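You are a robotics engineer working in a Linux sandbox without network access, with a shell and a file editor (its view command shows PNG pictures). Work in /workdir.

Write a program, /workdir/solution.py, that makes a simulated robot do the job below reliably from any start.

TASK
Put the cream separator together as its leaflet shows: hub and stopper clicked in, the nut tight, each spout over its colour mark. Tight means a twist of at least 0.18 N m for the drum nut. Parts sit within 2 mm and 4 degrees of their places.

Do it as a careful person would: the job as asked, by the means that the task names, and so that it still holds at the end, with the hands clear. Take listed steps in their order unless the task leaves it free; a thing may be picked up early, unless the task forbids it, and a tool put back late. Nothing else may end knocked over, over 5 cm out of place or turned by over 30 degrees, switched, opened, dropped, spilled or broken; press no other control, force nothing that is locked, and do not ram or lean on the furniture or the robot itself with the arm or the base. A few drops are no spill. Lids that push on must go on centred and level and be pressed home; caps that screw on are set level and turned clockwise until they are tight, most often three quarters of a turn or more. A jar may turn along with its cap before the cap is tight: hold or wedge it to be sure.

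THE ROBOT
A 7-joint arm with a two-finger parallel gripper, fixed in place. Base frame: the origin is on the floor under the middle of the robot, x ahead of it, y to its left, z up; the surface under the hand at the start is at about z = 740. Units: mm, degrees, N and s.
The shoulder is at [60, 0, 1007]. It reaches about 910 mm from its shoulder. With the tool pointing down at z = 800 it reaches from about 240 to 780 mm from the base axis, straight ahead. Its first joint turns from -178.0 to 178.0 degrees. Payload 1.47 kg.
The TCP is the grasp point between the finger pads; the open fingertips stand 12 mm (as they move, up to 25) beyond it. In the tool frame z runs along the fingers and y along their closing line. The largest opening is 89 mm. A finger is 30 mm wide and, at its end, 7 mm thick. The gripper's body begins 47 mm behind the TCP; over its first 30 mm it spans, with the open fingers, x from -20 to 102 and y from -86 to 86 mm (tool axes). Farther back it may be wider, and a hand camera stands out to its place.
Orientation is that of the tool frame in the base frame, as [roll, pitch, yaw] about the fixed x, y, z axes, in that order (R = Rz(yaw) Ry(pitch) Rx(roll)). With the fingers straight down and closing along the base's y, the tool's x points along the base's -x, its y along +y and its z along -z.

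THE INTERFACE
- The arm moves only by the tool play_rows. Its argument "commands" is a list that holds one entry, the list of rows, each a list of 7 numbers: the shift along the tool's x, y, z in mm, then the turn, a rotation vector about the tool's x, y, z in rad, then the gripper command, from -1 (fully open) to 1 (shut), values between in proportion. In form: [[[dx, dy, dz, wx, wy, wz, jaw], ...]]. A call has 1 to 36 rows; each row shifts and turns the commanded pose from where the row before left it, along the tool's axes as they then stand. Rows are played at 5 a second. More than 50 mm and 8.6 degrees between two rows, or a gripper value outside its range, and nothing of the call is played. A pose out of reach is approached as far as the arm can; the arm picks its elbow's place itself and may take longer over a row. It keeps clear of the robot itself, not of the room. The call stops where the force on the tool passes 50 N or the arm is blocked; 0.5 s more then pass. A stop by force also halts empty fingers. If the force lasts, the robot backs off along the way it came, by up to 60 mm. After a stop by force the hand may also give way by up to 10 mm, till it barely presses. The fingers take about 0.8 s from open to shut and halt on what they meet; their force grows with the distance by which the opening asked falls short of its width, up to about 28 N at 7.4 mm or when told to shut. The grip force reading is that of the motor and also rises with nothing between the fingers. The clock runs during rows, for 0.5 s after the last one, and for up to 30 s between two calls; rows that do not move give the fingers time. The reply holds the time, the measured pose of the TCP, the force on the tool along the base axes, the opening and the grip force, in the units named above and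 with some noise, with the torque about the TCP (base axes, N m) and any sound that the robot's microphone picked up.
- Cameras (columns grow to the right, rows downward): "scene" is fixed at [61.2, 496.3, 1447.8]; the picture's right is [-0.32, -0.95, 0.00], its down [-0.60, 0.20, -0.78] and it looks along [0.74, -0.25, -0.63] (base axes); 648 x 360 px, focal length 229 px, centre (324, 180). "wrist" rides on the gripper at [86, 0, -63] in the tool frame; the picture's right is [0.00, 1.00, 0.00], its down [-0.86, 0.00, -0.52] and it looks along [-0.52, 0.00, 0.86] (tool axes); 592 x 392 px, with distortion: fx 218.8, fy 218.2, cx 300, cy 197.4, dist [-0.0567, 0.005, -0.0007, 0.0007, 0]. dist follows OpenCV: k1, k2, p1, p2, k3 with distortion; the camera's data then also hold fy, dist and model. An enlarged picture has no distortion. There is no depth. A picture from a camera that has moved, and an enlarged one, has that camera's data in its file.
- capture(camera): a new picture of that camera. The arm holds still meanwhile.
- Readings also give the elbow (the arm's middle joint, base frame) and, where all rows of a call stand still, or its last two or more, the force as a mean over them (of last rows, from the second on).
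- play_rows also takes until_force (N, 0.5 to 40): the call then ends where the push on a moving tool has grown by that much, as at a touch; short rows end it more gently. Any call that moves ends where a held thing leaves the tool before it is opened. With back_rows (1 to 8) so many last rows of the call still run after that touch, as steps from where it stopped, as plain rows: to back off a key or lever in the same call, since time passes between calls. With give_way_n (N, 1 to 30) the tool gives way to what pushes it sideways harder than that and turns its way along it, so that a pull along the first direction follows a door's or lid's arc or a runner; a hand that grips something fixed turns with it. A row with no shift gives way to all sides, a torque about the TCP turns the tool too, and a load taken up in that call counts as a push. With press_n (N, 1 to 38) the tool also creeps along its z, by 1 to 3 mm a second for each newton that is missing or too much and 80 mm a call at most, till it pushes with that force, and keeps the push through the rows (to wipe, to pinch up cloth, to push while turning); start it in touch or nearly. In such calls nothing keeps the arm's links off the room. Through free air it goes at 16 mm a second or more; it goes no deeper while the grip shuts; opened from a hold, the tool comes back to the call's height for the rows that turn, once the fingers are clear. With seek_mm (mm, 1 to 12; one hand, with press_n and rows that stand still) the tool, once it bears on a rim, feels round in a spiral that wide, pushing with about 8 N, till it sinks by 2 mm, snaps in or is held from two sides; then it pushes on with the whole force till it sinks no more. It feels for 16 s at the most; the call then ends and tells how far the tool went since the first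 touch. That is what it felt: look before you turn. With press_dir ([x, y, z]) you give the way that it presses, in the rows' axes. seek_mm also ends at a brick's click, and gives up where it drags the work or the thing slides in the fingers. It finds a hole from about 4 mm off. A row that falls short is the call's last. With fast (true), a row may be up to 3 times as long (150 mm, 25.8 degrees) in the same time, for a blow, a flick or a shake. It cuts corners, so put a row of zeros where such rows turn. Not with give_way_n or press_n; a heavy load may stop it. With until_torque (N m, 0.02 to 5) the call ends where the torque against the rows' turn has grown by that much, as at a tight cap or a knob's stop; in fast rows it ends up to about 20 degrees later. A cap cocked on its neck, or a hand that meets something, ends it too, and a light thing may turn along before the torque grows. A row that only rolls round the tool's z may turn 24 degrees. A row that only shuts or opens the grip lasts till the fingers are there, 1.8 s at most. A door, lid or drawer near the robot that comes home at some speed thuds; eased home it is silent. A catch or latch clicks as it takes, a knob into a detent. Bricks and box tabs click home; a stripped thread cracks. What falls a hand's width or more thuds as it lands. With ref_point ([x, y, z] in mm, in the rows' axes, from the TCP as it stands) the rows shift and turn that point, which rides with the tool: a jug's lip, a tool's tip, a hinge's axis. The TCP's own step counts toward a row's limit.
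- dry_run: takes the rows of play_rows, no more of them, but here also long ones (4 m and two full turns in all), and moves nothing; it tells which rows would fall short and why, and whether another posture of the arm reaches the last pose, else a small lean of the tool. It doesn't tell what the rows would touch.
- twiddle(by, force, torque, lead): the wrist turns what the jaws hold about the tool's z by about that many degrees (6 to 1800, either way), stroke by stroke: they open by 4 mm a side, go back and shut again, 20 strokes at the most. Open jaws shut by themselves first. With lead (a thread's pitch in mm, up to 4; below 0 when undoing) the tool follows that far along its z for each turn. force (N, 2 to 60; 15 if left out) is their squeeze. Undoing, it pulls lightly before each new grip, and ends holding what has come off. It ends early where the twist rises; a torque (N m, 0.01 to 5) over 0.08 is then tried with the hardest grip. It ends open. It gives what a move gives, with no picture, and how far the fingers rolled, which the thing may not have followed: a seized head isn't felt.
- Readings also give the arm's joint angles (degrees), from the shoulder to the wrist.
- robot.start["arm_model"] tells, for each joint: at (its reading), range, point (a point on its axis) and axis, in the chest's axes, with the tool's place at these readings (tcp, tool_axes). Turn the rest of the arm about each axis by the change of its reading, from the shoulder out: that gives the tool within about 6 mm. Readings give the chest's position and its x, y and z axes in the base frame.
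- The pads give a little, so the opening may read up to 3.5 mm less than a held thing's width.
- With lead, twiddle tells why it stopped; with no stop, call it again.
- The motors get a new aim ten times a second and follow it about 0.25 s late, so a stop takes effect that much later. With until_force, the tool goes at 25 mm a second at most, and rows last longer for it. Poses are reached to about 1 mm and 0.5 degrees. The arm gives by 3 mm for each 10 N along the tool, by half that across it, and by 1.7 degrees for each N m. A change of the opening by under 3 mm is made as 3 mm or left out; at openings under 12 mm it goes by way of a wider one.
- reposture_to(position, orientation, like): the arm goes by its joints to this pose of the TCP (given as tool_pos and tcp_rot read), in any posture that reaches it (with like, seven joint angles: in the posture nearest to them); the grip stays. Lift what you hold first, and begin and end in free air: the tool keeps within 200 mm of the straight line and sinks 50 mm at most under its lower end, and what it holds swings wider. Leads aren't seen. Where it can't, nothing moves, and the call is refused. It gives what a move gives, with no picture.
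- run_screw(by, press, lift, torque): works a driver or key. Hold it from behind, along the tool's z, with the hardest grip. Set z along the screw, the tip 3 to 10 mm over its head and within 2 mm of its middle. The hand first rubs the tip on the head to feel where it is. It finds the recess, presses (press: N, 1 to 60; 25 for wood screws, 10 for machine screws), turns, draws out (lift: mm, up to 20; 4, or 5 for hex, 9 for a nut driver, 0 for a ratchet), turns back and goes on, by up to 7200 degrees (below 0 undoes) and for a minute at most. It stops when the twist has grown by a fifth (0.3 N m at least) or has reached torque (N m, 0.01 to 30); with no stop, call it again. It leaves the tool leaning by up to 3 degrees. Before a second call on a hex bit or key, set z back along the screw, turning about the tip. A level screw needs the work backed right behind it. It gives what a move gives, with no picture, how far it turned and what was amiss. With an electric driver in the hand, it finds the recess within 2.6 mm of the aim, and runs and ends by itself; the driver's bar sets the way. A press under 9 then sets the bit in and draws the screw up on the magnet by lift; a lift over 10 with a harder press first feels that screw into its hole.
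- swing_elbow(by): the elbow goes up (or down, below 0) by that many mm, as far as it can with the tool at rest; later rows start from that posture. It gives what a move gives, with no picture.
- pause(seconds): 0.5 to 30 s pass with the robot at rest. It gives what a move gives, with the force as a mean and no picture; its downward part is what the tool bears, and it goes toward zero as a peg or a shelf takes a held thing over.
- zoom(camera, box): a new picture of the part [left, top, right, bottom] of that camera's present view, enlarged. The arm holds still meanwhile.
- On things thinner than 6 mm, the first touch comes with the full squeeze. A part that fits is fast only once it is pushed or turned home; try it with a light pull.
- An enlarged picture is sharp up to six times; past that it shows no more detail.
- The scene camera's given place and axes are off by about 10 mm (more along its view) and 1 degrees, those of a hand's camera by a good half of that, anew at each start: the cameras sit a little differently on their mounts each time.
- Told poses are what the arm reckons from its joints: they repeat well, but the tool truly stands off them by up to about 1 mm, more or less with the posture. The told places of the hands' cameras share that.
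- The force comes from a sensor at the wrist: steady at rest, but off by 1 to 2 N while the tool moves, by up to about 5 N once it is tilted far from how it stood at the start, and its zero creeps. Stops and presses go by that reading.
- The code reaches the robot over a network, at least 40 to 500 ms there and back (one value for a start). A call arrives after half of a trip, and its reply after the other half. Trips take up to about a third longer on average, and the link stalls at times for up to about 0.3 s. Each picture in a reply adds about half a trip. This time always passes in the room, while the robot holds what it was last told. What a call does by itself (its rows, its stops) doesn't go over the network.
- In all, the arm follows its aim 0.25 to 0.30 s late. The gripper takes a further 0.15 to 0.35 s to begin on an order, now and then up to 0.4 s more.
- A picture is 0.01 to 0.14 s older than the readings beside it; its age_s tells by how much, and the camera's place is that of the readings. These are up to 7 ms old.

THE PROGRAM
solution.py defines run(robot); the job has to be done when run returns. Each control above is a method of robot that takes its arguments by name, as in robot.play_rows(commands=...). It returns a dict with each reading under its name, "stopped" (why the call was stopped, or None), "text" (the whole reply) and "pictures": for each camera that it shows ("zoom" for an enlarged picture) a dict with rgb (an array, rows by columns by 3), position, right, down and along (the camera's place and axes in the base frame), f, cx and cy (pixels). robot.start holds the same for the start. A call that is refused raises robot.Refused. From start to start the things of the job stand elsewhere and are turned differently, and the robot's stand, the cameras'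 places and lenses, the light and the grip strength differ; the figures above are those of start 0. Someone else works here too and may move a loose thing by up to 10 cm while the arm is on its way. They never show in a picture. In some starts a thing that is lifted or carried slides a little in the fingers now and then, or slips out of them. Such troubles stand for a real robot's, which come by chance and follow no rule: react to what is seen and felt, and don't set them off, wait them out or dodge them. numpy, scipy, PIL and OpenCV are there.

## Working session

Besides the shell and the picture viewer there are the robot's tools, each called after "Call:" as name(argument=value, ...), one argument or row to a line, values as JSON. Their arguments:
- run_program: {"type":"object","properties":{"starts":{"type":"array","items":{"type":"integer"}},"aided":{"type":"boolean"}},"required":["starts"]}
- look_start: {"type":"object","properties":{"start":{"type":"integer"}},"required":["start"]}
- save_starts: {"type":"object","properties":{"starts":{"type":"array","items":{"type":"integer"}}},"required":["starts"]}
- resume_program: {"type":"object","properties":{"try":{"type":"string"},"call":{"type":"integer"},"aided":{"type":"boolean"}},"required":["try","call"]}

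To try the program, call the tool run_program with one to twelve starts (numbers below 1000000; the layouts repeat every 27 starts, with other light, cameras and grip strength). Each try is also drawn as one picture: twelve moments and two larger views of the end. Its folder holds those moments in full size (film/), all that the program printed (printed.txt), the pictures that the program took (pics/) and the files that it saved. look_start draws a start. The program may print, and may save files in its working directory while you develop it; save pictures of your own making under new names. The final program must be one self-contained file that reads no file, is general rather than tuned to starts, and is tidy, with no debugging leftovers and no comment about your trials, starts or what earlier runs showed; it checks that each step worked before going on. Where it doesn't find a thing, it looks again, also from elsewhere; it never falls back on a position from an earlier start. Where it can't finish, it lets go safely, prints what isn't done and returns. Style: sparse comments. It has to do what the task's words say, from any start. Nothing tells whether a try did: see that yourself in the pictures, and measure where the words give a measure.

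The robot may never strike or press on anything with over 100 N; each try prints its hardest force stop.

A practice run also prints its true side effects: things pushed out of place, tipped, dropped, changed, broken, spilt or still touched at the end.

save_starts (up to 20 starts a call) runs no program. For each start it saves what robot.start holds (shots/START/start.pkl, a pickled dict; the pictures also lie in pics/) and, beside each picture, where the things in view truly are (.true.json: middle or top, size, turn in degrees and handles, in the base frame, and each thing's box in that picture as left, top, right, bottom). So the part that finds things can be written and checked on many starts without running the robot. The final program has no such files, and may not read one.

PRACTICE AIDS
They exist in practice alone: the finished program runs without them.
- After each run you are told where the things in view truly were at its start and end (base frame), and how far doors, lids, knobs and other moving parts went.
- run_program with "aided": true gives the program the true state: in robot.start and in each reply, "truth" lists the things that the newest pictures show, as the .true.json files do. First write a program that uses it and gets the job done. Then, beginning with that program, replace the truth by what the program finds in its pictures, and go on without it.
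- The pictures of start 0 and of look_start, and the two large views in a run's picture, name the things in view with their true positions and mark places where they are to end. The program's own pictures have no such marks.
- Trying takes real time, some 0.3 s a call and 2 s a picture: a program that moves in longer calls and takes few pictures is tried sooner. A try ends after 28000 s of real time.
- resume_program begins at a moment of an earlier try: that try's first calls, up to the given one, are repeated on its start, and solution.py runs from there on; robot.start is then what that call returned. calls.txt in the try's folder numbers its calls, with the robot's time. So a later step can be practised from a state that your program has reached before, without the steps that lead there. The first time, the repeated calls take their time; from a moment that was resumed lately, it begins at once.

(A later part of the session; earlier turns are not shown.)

View /tmp/m.png

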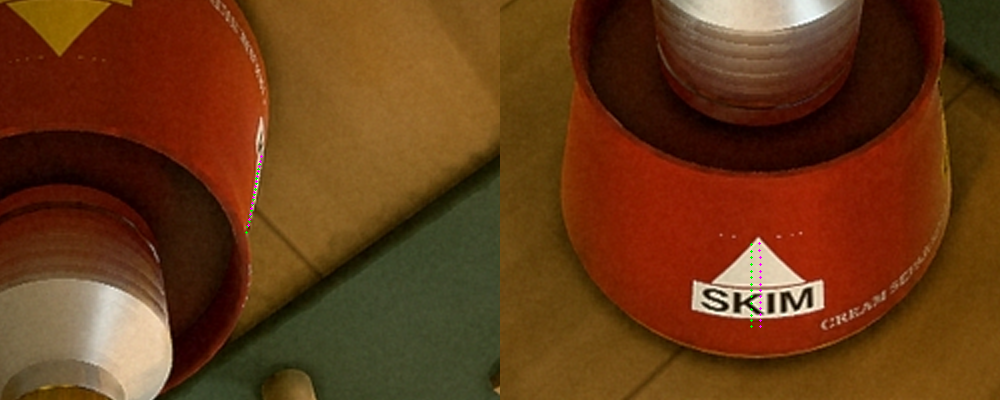

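```bash
cd /workdir; wc -l src/*; ls; cat src/i_job.py
```

```text
   133 src/a_geom.py
   160 src/b_shapes.py
   264 src/c_vision.py
   258 src/d_detect.py
   134 src/e_scene.py
   144 src/f_arm.py
   109 src/g_grips.py
   288 src/h_worker.py
   679 src/i_job.py
  2169 total
dev
mkdev.sh
mkexp.sh
pics
py
runs
shots
solution.py
src
start0
summ.py


# ---------------------------------------------------------------- the job

STEPS = [(HUB, 84), (GASKET, 92), *((DISC, 94 + 5 * i) for i in range(5)), (NECKED, 119), (HOOD, 96), (NUT, 150),
         (SKIM, 90), (CREAM, 126), (CHAMBER, 162), (FLOAT, 171), (BOWL, 188), (STOPPER, 198.5)]
# How far above its seat a part may be let go, and the push with which it is set down.
RELEASE = {HUB: (11, 7), GASKET: (2.5, 3), DISC: (None, 3), NECKED: (None, 3), HOOD: (2.5, 6), NUT: (11.5, 4),
           FLOAT: (5, 3), STOPPER: (8, 5)}
PRESSED = HUB, NUT, STOPPER
STEM_LEDGE, TWIST, NUT_OPENING = 132, .27, 44.


def stance(shape, tool):
    """How a part stands to its seat when let go: the gasket tilts, to keep the fingers off the hub's stem."""
    if shape is not GASKET:
        return Pose()
    out = unit(tool.p * [1, 1, 0])
    return Pose().turned(turn(np.cross(UP, out), 28), out * shape.radius).shifted(-.5 * out)


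class Job(Worker):
    def __init__(self, robot):
        super().__init__(robot)
        self.steps, self.marks, self.shunned, self.placed = list(STEPS), {}, [], False

    # ------------------------------------------------------------ planning

    def find_mark(self, wanted):
        """Finds the bearing of a spout's mark, from in front of it; anew if the housing has been moved."""
        scene, turns = self.scene, [0, 180, 90, -90] * 2
        for squint in range(24, 60, 5):
            if wanted in self.marks and norm(self.marks[wanted][0] - scene.base.p) < 4:
                return
            views = self.gauge(turns.pop(0))
            for shape, side in (SKIM, 225), (CREAM, 135):
                found = mark_bearing(shape.colour, scene.base, views, scene.loose + scene.tower[1:])
                if found is None:
                    continue
                if min(abs(wrap(found - bearing(view.pose.p - scene.base.p))) for view in views) < squint:
                    self.marks[shape] = scene.base.p, found
                elif wanted not in self.marks or shape is wanted:
                    turns.insert(0, found + side - self.azimuth(scene.base.p))
        raise Stuck(f'the mark for the {wanted.name} was not found')

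    def seat(self, shape, height):
        """Where a part belongs: in the ring beneath it, and as near the housing's axis as that allows."""
        ring = self.scene.ring[1].p
        p = self.scene.base.p + at_height(ring * (.6 if shape.radius > 50 else 1), height)
        return Pose(p, turn(UP, self.marks[shape][1]) if shape.has_chute else np.eye(3))

    def seats(self, shape, height):
        if shape.has_chute:
            self.find_mark(shape)
        return [self.seat(shape, height) * Pose(R=turn(UP, yaw)) for yaw in range(0, 360, 360 if shape.has_chute else 20)]

    def best_seat(self, shape, grip, tool, seats, room, costs=0.):
        """The tool's pose for setting down a part held that way, and its cost."""
        poses = [seat * stance(shape, tool) * tool for seat in seats]
        q, effort = self.effort(poses, [pose.shifted(UP * 90) for pose in poses])
        if shape:
            slope = angle(poses[0](self.camera.mount.p) - seats[0].p, UP)
            effort += crowding(85 - slope, 0, 30)
        lift = UP * {DISC: 6, NECKED: 6, NUT: 8, FLOAT: 1, GASKET: 3}.get(shape, 0)

        def extra(i):
            links, back = self.kinematics.links(q[i]), -35 * poses[i].axis
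            gap, floor = np.min([room.gaps(poses[i].shifted(d), grip.parting, links=links + d) for d in (lift, back)], 0)
            return crowding(gap, -2, 4) + crowding(floor, -9, -2)

        best, cost = cheapest(effort + costs, extra)
        return None if best is None else poses[best], cost

    def plan(self, thing, seats=()):
        """The best way to take the thing, such that it can also be set on one of the seats."""
        ways, room, cloud, known = grasps(thing), Room(self.scene, thing), thing.cloud, {}
        sunk = room.clearance(cloud, box_distance)
        sunk = max(sunk, -2) * (sunk < 2.5)
        tools = [thing.pose * way.tool for way in ways]
        q, costs = self.effort(tools, [t.shifted(UP * 50) for t in tools], [t.shifted(-55 * t.axis) for t in tools])
        for pose in self.shunned:
            costs += [6 * (norm(t.p - pose.p) < 15 and abs(t.R[:, 1] @ pose.R[:, 1]) > .95) for t in tools]

        def extra(i):
            grip, shut = ways[i].grip, tools[i]
            tool = shut.shifted(shut.axis * (finger_tip(grip.width) - finger_tip(grip.opening)))
            floor = min(room.floor(tool.shifted(-d * tool.axis), grip.opening) for d in (0, 5, 10, 16))
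            cost = crowding(min(floor, room.floor(shut, grip.width)) - sunk, *((-1.6, -.3) if grip.shallow else (-.5, 3)))
            if cost < np.inf:
                gap, floor = room.gaps(tool, grip.opening, links=self.kinematics.links(q[i]))
                cost += crowding(min(gap, floor + 9, room.gaps(shut, grip.width)[0] + 2), 0, 7)
            if cost < np.inf:
                cost += crowding(Room.nearest(cloud, tool, hand_boxes(grip.opening)), 1, 3)
                cost += crowding(Room.nearest(cloud, shut, hand_boxes(grip.width)), -2.5, -2)
                cost += crowding(min(min(room.gaps(tool.shifted(-d * tool.axis), grip.opening)) for d in (25, 55)), 0, 7)
            if seats and cost < np.inf:
                local = ways[i].tool
                key = i if thing.shape.has_chute else (grip, *np.round([*local.R[2], local.p[2], norm(local.p)], 2))
                if key not in known:
                    known[key] = self.best_seat(thing.shape, grip, local, seats, room)[1]
                cost += known[key]
            return cost

        best, cost = cheapest(costs + [way.cost for way in ways], extra)
        return (None if best is None else ways[best]), cost

    # ------------------------------------------------------------ taking

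    def locate(self, shape):
        """The loose thing of that shape that is best taken next, searching for it if need be."""
        scene = self.scene
        wanted = [step[0] for step in self.steps]
        for attempt in range(5):
            missing = list((Counter(wanted) - Counter(thing.shape for thing in scene.loose)).elements())
            if shape not in missing or (attempt > 2 and missing.count(shape) < wanted.count(shape)):
                return max((thing for thing in scene.loose if thing.shape is shape),
                           key=lambda thing: thing.middle[2] - .02 * norm(thing.middle - scene.base.p))
            spot = self.last_seen.get(shape)
            if attempt < 2 and spot is not None:
                self.search(missing, spot, (0, 180) if attempt else (-70, 70))
            elif 2 <= attempt < 4:
                self.survey(wanted, (-70, 70) if attempt == 2 else (0, 180), missing)
        raise Stuck(f'the {shape.name} was not found')

    def forget(self, thing):
        self.scene.loose.remove(thing)
        self.last_seen[thing.shape] = thing.middle

    def confirm(self, thing):
        """Looks at the thing from where the hand is; tells how far it was from where it was thought."""
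        view, others = self.photo(np.vstack([thing.cloud, around(thing.middle, thing.shape.extent + 15)])), self.scene.others(thing)
        levels = () if thing.middle[2] > TABLE + 80 else (TABLE, MAT, MAT + 8)
        now = settle(thing, [view], others, levels, 16)

        def distance(to):
            return max(norm(to.middle - thing.middle), min(angle(to.pose.axis, thing.pose.axis) / 2, 6 / (to.score + .01)))

        moved = distance(now)
        if now.score < .33 or moved > 12:
            self.forget(thing)
            raise Mishap(f'the {thing.shape.name} is not where it was')
        if now.pose.tilt > 1 and thing.views and moved < 6:
            both = settle(now, [view] + thing.views[:2], others, levels, 6)
            if judge(now.shape, both.pose, [view], others, 1., (.3, .3, .3, .5)).score > .88 * now.score:
                now = both
        now.pose = Room(self.scene, thing).grounded(now, unit(view.pose.p - now.middle))
< truncated lines 216-421 >
...     goal = self.goal(height).shifted(UP * above)
            off = max(norm(goal.p - arm.pose.p), angle(goal.R.T, arm.pose.R.T).max())
            if looks and off < 2.5:
                break
            if arm.feel(goal, force=5., step=5.):
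                arm.shift(UP * 10)
            self.check_hold()
            self.sight(height)

    def put_on(self, height):
        shape = self.held.shape
        above = self.carry_over(height)
        for spread in (1.1, 2, 3):
            self.line_up(height, above)
            if shape.radius > 50:
                self.line_up(height, 15)
            if self.lower(height, spread * (1.8 if shape in (HUB, STOPPER) else 1)):
                return self.let_go()
            self.arm.shift(UP * 10)
        self.arm.shift(UP * above)
        self.lay_down()
        raise Mishap(f'the {shape.name} did not go on')

    def lower(self, height, spread):
        """Lowers the held part till it is near enough its seat; where it catches, tries beside."""
        arm, shape, goal = self.arm, self.held.shape, self.goal(height)
        enough, push = RELEASE.get(shape, (2.5, 3.5))
        if enough is None:
            enough, goal = STEM_LEDGE - height - 5, goal.shifted(UP * 5)
        bearings = (90, 270, 0, 180) if spread < 2 else (90, 270, 30, 210, 150, 330)
        for beside in (np.zeros(3), *(spread * heading(bearing(goal.R[:, 1]) + np.array(bearings)))):
            aim = goal.shifted(beside)
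            arm.move(Pose(at_height(aim.p, arm.aim.p[2]), aim.R))
            arm.feel(aim.shifted(-UP * (1 + push / 2)), force=push)
            self.check_hold()
            if arm.pose.p[2] - goal.p[2] < enough:
                return True
            arm.shift(UP * (3 + push / 2))
        return False

    # ------------------------------------------------------------ making sure

    def inspect(self, shape, height):
        """The part as it now sits on the tower, and whether that is right."""
        scene, seat = self.scene, self.seat(shape, height)
        points = np.vstack([seat(shape.cloud), around(seat.p, 62)])
        toward = bearing(seat.R[:, 0]) + 180 if shape.has_chute else self.azimuth(seat.p)
        views = [self.photo(points)]
        for side in (30, -60, None):
            self.place_tower(views[-1:], others=[(shape, seat)])
            seat, others = self.seat(shape, height), scene.others()
            free = best_of([judge(shape, seat.shifted(UP * z), views, others, 3., (5, 5, 8, 10)) for z in (0, 4, 9, 18)])
            free = settle(free, views, others, (), 10)
            level = judge(shape, seat, views, others, 2.5, (3, 3, .05, .03))
            thing = level if level.score > .92 * free.score else free
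            aimed = not shape.has_chute or aim_chute(thing, views, others)
            right = aimed and self.sits(thing, seat)
            if right or side is None:
                return thing, right
            views = views[-1:] + [self.look(points, slant(toward + side, 22), 220.)]

    @staticmethod
    def sits(thing, seat):
        """Whether the part is on its seat, or, if it has yet to be pressed or screwed home, ready for that."""
        d, shape = thing.pose.p - seat.p, thing.shape
        off, high, tilt = (2.5, RELEASE[shape][0] + 1, 9) if shape in PRESSED else (1.6, 1.6, 2.5)
        off += 2 * (shape in ROAMING)
        turned = shape.has_chute and angle(thing.pose.R[:, 0], seat.R[:, 0]) > 2.5
        return thing.score > .25 and norm(d[:2]) < off and -3 < d[2] < high and thing.pose.tilt < tilt and not turned

    def over_axis(self, level, opening, wrist=None):
        """Brings the upright hand over the tower with its finger ends at that level."""
        arm, scene = self.arm, self.scene
        point = scene.base(at_height(scene.built[-1][1].p, level + finger_tip(opening)))
        poses = [Pose(point, tool_down(yaw)) for yaw in range(0, 360, 15)]
        costs = 0. if wrist is None else ((np.degrees(self.kinematics.reach(poses)[0][:, 6]) - wrist) / 30) ** 2
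        pose = self.choose(poses, costs, -20., 10., opening)
        arm.grip(opening)
        self.travel(pose.shifted(UP * 15))
        arm.move(pose)
        return pose

    def touch(self, pose, level):
        """Feels down from the pose for a top that should be at the level; tells how much higher it is."""
        arm = self.arm
        aim = Pose(at_height(pose.p, self.scene.base.p[2] + level + finger_tip(arm.opening)), pose.R)
        if not arm.feel(aim.shifted(UP * 5), step=3.):
            arm.feel(aim.shifted(-UP * 4), step=1.)
        return arm.pose.p[2] - aim.p[2]

    def press_home(self, level):
        """Presses a part's top till it clicks, giving way sideways so as not to drag the tower."""
        arm = self.arm
        pose = self.over_axis(level + 20, 0.)
        arm.rest(3)
        free = arm.force
        self.touch(pose, level)
        for _ in range(24):
            arm.rest(2)
            force = arm.force - free
            if force[2] > (12 if arm.clicks else 41):
                break
            step = (np.r_[np.clip(.17 * force[:2], -1, 1), -1.6] + .3 * heading(self.azimuth(pose.p))) @ arm.pose.R
            arm.play([[*step, 0, 0, 0, arm.jaw]])
        arm.move(pose.shifted(UP * 10), step=4.)
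        if arm.clicks:
            return True
        arm.move(pose)
        high = self.touch(pose, level)
        arm.move(pose)
        return abs(high) < 1.2

    def stacked(self, level):
        """Feels on both sides of the stem whether the discs stand as high as they should."""
        pose = self.over_axis(self.scene.top + 14, 23.)
        for _ in range(3):
            high = self.touch(pose, level)
            if high < 2:
                break
            self.arm.feel(self.arm.pose.shifted(-UP * 6), force=7.)
            self.arm.shift(UP * 12)
            pose = Pose(pose.p, pose.R @ turn(UP, -60 * np.sign(self.arm.joints[6])))
            self.arm.move(pose)
        self.arm.move(pose)
        return high

    def centre_gasket(self, height):
        """Works the gasket toward the middle of the hub's flange; tells whether it lies flat around the step there."""
        scene = self.scene
        for near in (1.1, 1.1, 1.1, 1.3, 1.5, 1.5):
            seat = self.seat(GASKET, height)
            view = self.look(around(seat.p, 62), slant(self.azimuth(seat.p) + 180, 18), 190.)
            if not self.place_tower([view], others=[(GASKET, seat)]):
                self.gauge()
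                continue
            seat = self.seat(GASKET, height)
            riding = [seat.shifted(d * heading(a) + .9 * UP) for d in (2, 4, 6.5, 9, 12) for a in range(0, 360, 20)]
            gasket = best_of([judge(GASKET, pose, [view], scene.others(), 1.5, (1, 1, .3, .8)) for pose in [seat] + riding])
            off = (gasket.pose.p - seat.p) * [1, 1, 0]
            if gasket.score < .4 or norm(off) < near:
                return gasket.score >= .4
            self.pinch_gasket(seat.p + 2 * UP, off)
        return False

    def pinch_gasket(self, point, off):
        """Pinches the gasket and the flange beneath it into line, leaning to pass the stem."""
        arm, opening = self.arm, min(2 * GASKET.radius + 6 + max(2 * norm(off), 6), 86)
        ways = list(product((0, -15, 15, -30, 30), (-90, 90), (36, 42)))
        poses = [Pose(point, tool_down(bearing(off) + beside + side, lean)) * Pose(UP * (5 - finger_tip(opening)))
                 for beside, side, lean in ways]
        pose = self.choose(poses, np.array([(beside / 12) ** 2 for beside, _, _ in ways]), 0., 4., opening)
        arm.grip(opening)
        self.travel(pose.shifted(UP * 35))
        if not arm.feel(pose, step=3.):
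            arm.grip(2 * GASKET.radius + .5)
            arm.grip(opening)
        arm.ease_off(UP, 20, 45)

    def true_up(self, part):
        """Brings a part of the tower onto the housing's axis; tells whether it is near enough."""
        (shape, place), bias = part, np.zeros(3)
        self.gauge()
        for _ in range(5):
            if norm(place.p[:2]) < .9:
                break
            out = unit(place.p * [1, 1, 0])
            self.nudge(shape, self.scene.base(at_height(-bias, place.p[2])), bearing(out))
            self.gauge()
            bias += .5 * out * (out @ place.p)
        return norm(place.p[:2]) < 1.7

    def nudge(self, shape, seat, off):
        """Closes the fingers on a part where it ought to be; a wide ring is only pushed, by the outer finger."""
        arm, grip = self.arm, GRIPS[shape][0]
        shut, radius = (13.5, shape.radius - 13.5 / 2) if grip.radius else (0, 0)
        point = seat + UP * (grip.height - 2 + finger_tip(grip.width))
        ways = list(product((0, -15, 15, -30, 30), (-90, 90)))
        poses = [Pose(point + radius * heading(off + beside), tool_down(off + beside + flip)) for beside, flip in ways]
        pose = self.choose(poses, np.array([(beside / 10) ** 2 for beside, _ in ways]), -2., 2., grip.opening + 2)
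        arm.grip(grip.opening + 2)
        self.travel(pose.shifted(UP * 25))
        if not arm.feel(pose, step=3.):
            arm.trim(pose)
            arm.grip(shut)
            arm.grip(grip.opening + 2)
        arm.ease_off(UP, 16, 40)

    def tighten(self, nut, height):
        """Screws the nut down and tries its twist; tells whether it is tight on the hood."""
        arm, hood = self.arm, self.scene.built[-2]
        self.take_nut(min(nut.pose.p[2] - self.scene.base.p[2], height + 11), -70)
        arm.play([[0, 0, 0, 0, 0, np.radians(10), arm.jaw]] * 12, press_n=5, until_torque=.3)
        for retries in (3, 2, 1, 0):
            tight = any(self.screw_down() for _ in range(5))
            arm.grip(NUT_OPENING)
            arm.shift(UP * 30)
            self.gauge()
            if not (tight and retries) or norm(hood[1].p[:2]) < 1.45:
                break
            self.take_nut(height, 60)
            arm.play([[0, 0, 0, 0, 0, np.radians(-10), arm.jaw]] * 12)
            arm.grip(NUT_OPENING)
            arm.shift(UP * 30)
            self.true_up(hood)
            self.take_nut(height, -70)
        pose = self.over_axis(self.scene.top + 8, 23.)
        high = self.touch(pose, height + NUT.height)
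        arm.move(pose)
        return tight and abs(high) < 2

    def take_nut(self, level, wrist):
        pose = self.over_axis(self.scene.top + 8, NUT_OPENING, wrist)
        self.arm.feel(Pose(at_height(pose.p, self.scene.base.p[2] + level + 3 + finger_tip(2 * NUT.radius)), pose.R))
        self.arm.grip(0)

    def screw_down(self):
        self.arm.note(self.robot.twiddle(by=1800, force=15, torque=.3, lead=1.5))
        return 'torque' in (self.arm.stopped or '') and self.holds_twist()

    def holds_twist(self):
        arm = self.arm
        arm.rest(3)
        free = arm.twist
        arm.grip(0)
        for _ in range(15):
            arm.play([[0, 0, 0, 0, 0, np.radians(1), arm.jaw]])
            if arm.twist - free > TWIST:
                break
        tight = arm.twist - free > TWIST
        arm.grip(NUT_OPENING)
        return tight

    def finish(self, thing, height):
        if thing.shape is NUT:
            return self.tighten(thing, height)
        if thing.shape in PRESSED and not self.press_home(height + thing.shape.height):
            return False
        return thing.shape not in ROAMING or self.true_up(self.scene.built[-1]) or thing.shape is STOPPER

    def secure(self, shape, height):
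        """Finishes the part that was put on and counts it to the tower; where it sits wrong, it is loose again."""
        scene, place = self.scene, Pose(UP * height)
        if (self.centre_gasket(height) if shape is GASKET else
                shape in (DISC, NECKED) and abs(self.stacked(height + shape.height)) < 2):
            scene.built.append((shape, place))
            return True
        thing, right = self.inspect(shape, height)
        if shape in ROAMING:
            place = Pose(at_height(thing.pose.p - scene.base.p, height), swing(thing.pose.axis, UP) @ thing.pose.R)
        if right and shape not in (GASKET, DISC, NECKED):
            scene.built.append((shape, place))
            try:
                right = self.finish(thing, height)
            finally:
                scene.built.pop()
            if right:
                scene.built.append((shape, place))
                return True
        if thing.score > .3:
            scene.loose.append(thing)
        return False

    # ------------------------------------------------------------ the steps

    def attempt(self, shape, height, choosy):
        seats = self.seats(shape, height)
        if self.held and self.held.shape is not shape:
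            self.lay_down()
        if not self.held and not self.placed:
            thing = self.locate(shape)
            near = self.in_the_way(thing)
            for other, on in near:
                if on and self.set_aside(other):
                    return False
            if not self.pick(thing, seats, choosy):
                if not (self.set_aside(thing, seats) or any(self.set_aside(other) for other, _ in near)):
                    self.forget(thing)
                    raise Mishap(f'there is no way to take the {shape.name}')
                return False
        if not self.placed:
            self.arm.clicks = 0
            try:
                self.put_on(height)
            finally:
                self.placed = not self.held and norm((self.arm.pose.p - self.scene.base.p)[:2]) < shape.radius + 45
        secured, self.placed = self.secure(shape, height), False
        if not secured:
            raise Mishap(f'the {shape.name} does not sit right')
        return True

    def mount(self, shape, height):
        for tries in range(12):
            try:
                if self.attempt(shape, height, tries % 3 == 0):
                    return
            except (Mishap, self.robot.Refused) as mishap:
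                print(f'Trying again: {mishap}.')
        raise Stuck(f'the {shape.name} could not be put on')

    def assemble(self):
        self.get_bearings()
        self.survey([shape for shape, _ in self.steps])
        while self.steps:
            self.mount(*self.steps[0])
            self.steps.pop(0)

    def withdraw(self):
        """Lays down what is still in the hand, and takes the hand clear."""
        arm = self.arm
        try:
            if self.held:
                self.lay_down()
        except (Stuck, Mishap) as trouble:
            print(f'Setting it down where it is: {trouble}.')
        if self.held:
            arm.feel(Pose(at_height(arm.pose.p, TABLE), arm.pose.R), step=4.)
            self.let_go()
        arm.shift(UP * 60)


def run(robot):
    job = Job(robot)
    try:
        job.assemble()
        print('The cream separator is put together.')
    except (Stuck, Mishap, robot.Refused) as trouble:
        print(f'Stopped: {trouble}. Not put on: {", ".join(shape.name for shape, _ in job.steps)}.')
    job.withdraw()
```

```bash
cd /workdir; sed -n 134,350p src/i_job.py
```

```text
        def distance(to):
            return max(norm(to.middle - thing.middle), min(angle(to.pose.axis, thing.pose.axis) / 2, 6 / (to.score + .01)))

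        moved = distance(now)
        if now.score < .33 or moved > 12:
            self.forget(thing)
            raise Mishap(f'the {thing.shape.name} is not where it was')
        if now.pose.tilt > 1 and thing.views and moved < 6:
            both = settle(now, [view] + thing.views[:2], others, levels, 6)
            if judge(now.shape, both.pose, [view], others, 1., (.3, .3, .3, .5)).score > .88 * now.score:
                now = both
        now.pose = Room(self.scene, thing).grounded(now, unit(view.pose.p - now.middle))
        if now.shape.has_chute:
            aim_chute(now, [view] + thing.views[:2] * int(moved < 3), others)
        thing.views, moved = [view] + thing.views * int(moved < 6), distance(now)
        thing.pose = now.pose
        return moved

    def pick(self, thing, seats=(), choosy=False):
        """Takes the thing and lifts it; False if there is no way to, or, when choosy, only a poor one."""
        arm = self.arm
        for _ in range(4):
            way, cost = self.plan(thing, seats)
            if way is None or (choosy and cost > 18 and self.plan(thing)[1] < cost - 12):
                return False
            if abs(arm.opening - way.grip.opening) > 3:
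                arm.grip(way.grip.opening)
            self.travel(thing.pose * way.tool * Pose(-55 * UP))
            if self.confirm(thing) < 2:
                break
        self.close_on(thing, way)
        self.forget(thing)
        held = arm.pose.inverse() * thing.pose
        self.held, self.grip = Thing(thing.shape, held.shifted(-Y_AXIS * (held * way.tool).p[1])), way.grip
        arm.ease_off(UP, 12, 30)
        self.check_hold()
        return True

    def close_on(self, thing, way):
        grip, tool = way.grip, thing.pose * way.tool
        arm, axis = self.arm, tool.axis
        growth = finger_tip(grip.width) - finger_tip(grip.opening)
        touched = arm.feel(tool.shifted(-7 * axis), force=4., step=4.)
        if not touched:
            arm.move(tool.shifted(-7 * axis))
            touched = arm.feel(tool.shifted(axis * (growth + 1.5) * grip.shallow), step=1.2)
        short = (tool.p - arm.pose.p) @ axis + growth
        if not touched or short < 2 + way.reach - .7 * grip.reaches[-1]:
            if touched and not grip.shallow:
                arm.shift(-axis * growth)
            arm.grip(0)
            if abs(arm.opening - grip.width + .5) < (3.5 if grip.width > 6 else 2.6):
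                return
            arm.grip(grip.opening)
        arm.shift(-55 * axis)
        self.shunned.append(tool)
        self.forget(thing)
        raise Mishap(f'the fingers did not get round the {thing.shape.name}')

    def lift_out(self, disc):
        """Takes a hemmed-in disc by spreading the fingers' lowest corners in its bore; False if there is no way to."""
        arm, corner = self.arm, Pose((15, 0, -finger_tip(0)))
        if disc.shape not in (DISC, NECKED) or disc.pose.tilt > 40:
            return False

        def in_bore(R):
            return Pose(disc.pose((0, 0, disc.shape.height - BORE.reaches[0])), R) * corner

        arm.grip(BORE.opening)
        ways = [swing(UP, disc.pose.axis) @ tool_down(yaw, BORE.lean) for yaw in range(0, 360, 15)]
        R = self.choose([in_bore(R).shifted(UP * 12) for R in ways], 0., 4., 12.).R
        self.travel(in_bore(R) * Pose(-55 * UP))
        self.confirm(disc)
        over = in_bore(R).shifted(disc.pose.axis * 12)
        arm.feel(over, force=4., step=4.)
        arm.trim(over)
        arm.feel(in_bore(R), step=1.5)
        arm.grip(BORE.width)
        self.forget(disc)
        self.held, self.grip = Thing(disc.shape, arm.pose.inverse() * disc.pose), BORE
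        arm.ease_off(UP, 12, 40)
        if not self.sight_held(self.photo((arm.pose * self.held.pose)(disc.shape.cloud))):
            self.let_go()
            raise Mishap(f'the {disc.shape.name} did not come along')
        return True

    def in_the_way(self, thing):
        """Loose things near the thing, the nearest first, each with whether it lies on it."""
        rows, own = [], thing.cloud[::2]
        for other in self.scene.loose:
            if other is not thing and norm(other.middle - thing.middle) < other.shape.extent + thing.shape.extent + 30:
                d = other.cloud[::2, None] - own
                over = (norm(d[..., :2]) < 2.5) & (d[..., 2] > 0)
                rows.append((norm(d).min(), other, over.sum() > 2 * np.sum((norm(d[..., :2]) < 2.5) & (d[..., 2] < 0)) + 1))
        return [(other, on) for gap, other, on in sorted(rows, key=lambda row: row[0]) if gap < 30]

    def set_aside(self, thing, seats=()):
        """Moves the thing to where there is room, turned so that it can be taken to the seats."""
        if not (self.pick(thing) or self.lift_out(thing)):
            return False
        self.lay_down(seats)
        return True

    def lay_down(self, seats=()):
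        scene, shape = self.scene, self.held.shape
        self.sight_held(self.photo((self.arm.pose * self.held.pose)(shape.cloud)))
        own, room = self.held.pose, Room(scene)
        back = unit(own.axis * own.axis[2] - UP + 1e-6 * X_AXIS)
        places, costs = [], []
        rests = shape.rests + HALFWAY.get(shape, ()) * int(own.axis[2] > -.6)
        for rest, yaw in product(np.radians(rests), range(0, 360, 30)):
            R = turn(UP, yaw) @ swing(own.axis * np.cos(rest) + back * np.sin(rest), UP) @ own.R
            for place, free in scene.free_places(shape, R) if (R @ own.R.T)[2, 2] < -.2 else ():
                places.append(place)
                costs.append(norm(place.p - self.arm.pose.p) / 150 + 8 * (1 - free / 45) ** 2
                             + ((norm((place.p - scene.shoulder)[:2]) - 520) / 90) ** 2
                             + (rest > 0) * (min(rest, 1.35) ** 7 * (shape in HALFWAY) + 3 + (wrap(bearing(-place.axis) - self.azimuth(place.p)) / 90) ** 2))
        order = np.argsort(costs)[:1500]
        tool, places, costs = own.inverse(), [places[i] for i in order], np.array(costs)[order]
        choices = []
        while places and len(choices) < 12 and not (choices and choices[-1][0] < 12):
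            goal = self.best_seat(None, self.grip, tool, places, room, costs)[0]
            if goal is None:
                break
            laid = Thing(shape, goal * own)
            on_rim = shape in (DISC, NECKED) and laid.pose.tilt > 20
            choices.append((self.plan(laid, seats)[1] if seats and not on_rim else 0, goal, laid, on_rim))
            costs += [9 * (norm(place.p - laid.pose.p) < 70 and angle(place.axis, laid.pose.axis) < 20) for place in places]
        if not choices:
            raise Stuck(f'there is no room to lay down the {shape.name}')
        _, goal, laid, on_rim = min(choices, key=lambda choice: choice[0])
        self.travel(goal.shifted(UP * 20))
        self.arm.feel(goal.shifted(-UP * 3), force=2.5)
        self.check_hold()
        if not on_rim:
            scene.loose.append(laid)
        elif laid.pose.tilt > 60:
            self.roll_down(laid.pose)
        self.let_go()

    def roll_down(self, pose):
        """Lets a disc that stands on its rim turn between the fingers till it can only fall upright."""
        tilts = np.radians(np.linspace(pose.tilt, 45, 6))[:, None]
        arc = DISC.radius * (np.sin(tilts) * UP - np.cos(tilts) * heading(bearing(pose.axis)))
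        self.arm.feel(*(self.arm.pose.shifted(p - arc[0] - 1.5 * UP) for p in arc), force=28., step=1.5)

    def let_go(self):
        arm, shape = self.arm, self.held.shape
        self.last_seen[shape], self.held = (arm.pose * self.held.pose)(shape.middle), None
        arm.grip(self.grip.parting)
        arm.ease_off(UP if shape is GASKET else -arm.pose.axis, 20, 35)

    # ------------------------------------------------------------ putting on

    def sight_held(self, view):
        """Brings the held part's place in the fingers up to date; tells whether it showed there."""
        tool, (shape, pose) = view.tool, self.held
        pose, pads, others = tool * pose, tool((0, 0, finger_tip(self.grip.width) - 5)), self.scene.others()
        slack = (6, 3 if self.grip.radius else .4, 6, 8)
        best = polish(shape, pose, [view], others, slack, tool.R)
        if best.score < .58:
            slid = [pose.turned(turn(tool.R[:, 1], a), pads).shifted(d * tool.axis) for a in range(-30, 31, 10) for d in (0, 6)]
            slid = best_of([judge(shape, start, [view], others, 3., slack, tool.R) for start in slid])
            slid = polish(shape, slid.pose, [view], others, slack, tool.R, 10)
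            best = slid if slid.score > 1.1 * best.score else best
        if best.score > .25:
            if shape.has_chute:
                aim_chute(best, [view], others, 6.)
            self.held.pose = tool.inverse() * best.pose
        return best.score > .25

    def goal(self, height):
        """The tool's pose that sets the held part on its seat, turning it no more than needed."""
        shape, pose = self.held
        seat, tilt = self.seat(shape, height), stance(shape, pose.inverse())
        now = self.arm.pose * pose * tilt.inverse()
        return Pose(seat.p, seat.R if shape.has_chute else swing(now.axis, UP) @ now.R) * tilt * pose.inverse()

    def sight(self, height):
        """Sees the held part and the tower in one picture."""
        shape, pose = self.held
        view = self.photo(np.vstack([(self.arm.pose * pose)(shape.cloud), around(self.scene.base.p + UP * max(height, 96), 62)]))
        self.sight_held(view)
        return self.place_tower([view], others=[(shape, self.arm.pose * self.held.pose)])

    def viewpoint(self, over):
        """A pose near the one over the tower from which the hand and its load do not hide the tower's rim."""
        shape, place = self.scene.ring
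        rim = around(self.scene.base(place((0, 0, shape.height))), shape.girth[-2])
        back = unit(over.R @ self.camera.mount.R[:, 1] * [1, 1, 0])
        poses = [over.shifted(back * d) for d in range(0, 151, 25)]
        costs = [12 * (1 - self.in_sight(pose, rim)) ** 2 + norm(pose.p - over.p) / 40 for pose in poses]
        return poses[np.argmin(costs + .3 * np.minimum(self.kinematics.reach(poses)[1], 99))]

    def carry_over(self, height):
        """Brings the held part over the tower; returns how far above its seat it then is."""
        scene, shape = self.scene, self.held.shape
        above = 26 if shape in (FLOAT, STOPPER) else max(scene.top - height + 12, 22)
        checked = False
        for _ in range(4):
            before = self.held.pose
            goal, _ = self.best_seat(shape, self.grip, before.inverse(), self.seats(shape, height), Room(scene))
            if goal is None:
                break
            self.travel(self.viewpoint(goal.shifted(UP * (above + 25))))
            if not self.sight(height) and not checked:
                self.gauge()
                checked = True
            elif angle(before.axis, self.held.pose.axis) < 6:
                return above
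        self.lay_down()
        raise Mishap(f'the {shape.name} lay badly in the fingers')

    def line_up(self, height, above):
        """Looks and corrects until the held part is straight over its seat."""
        arm = self.arm
```

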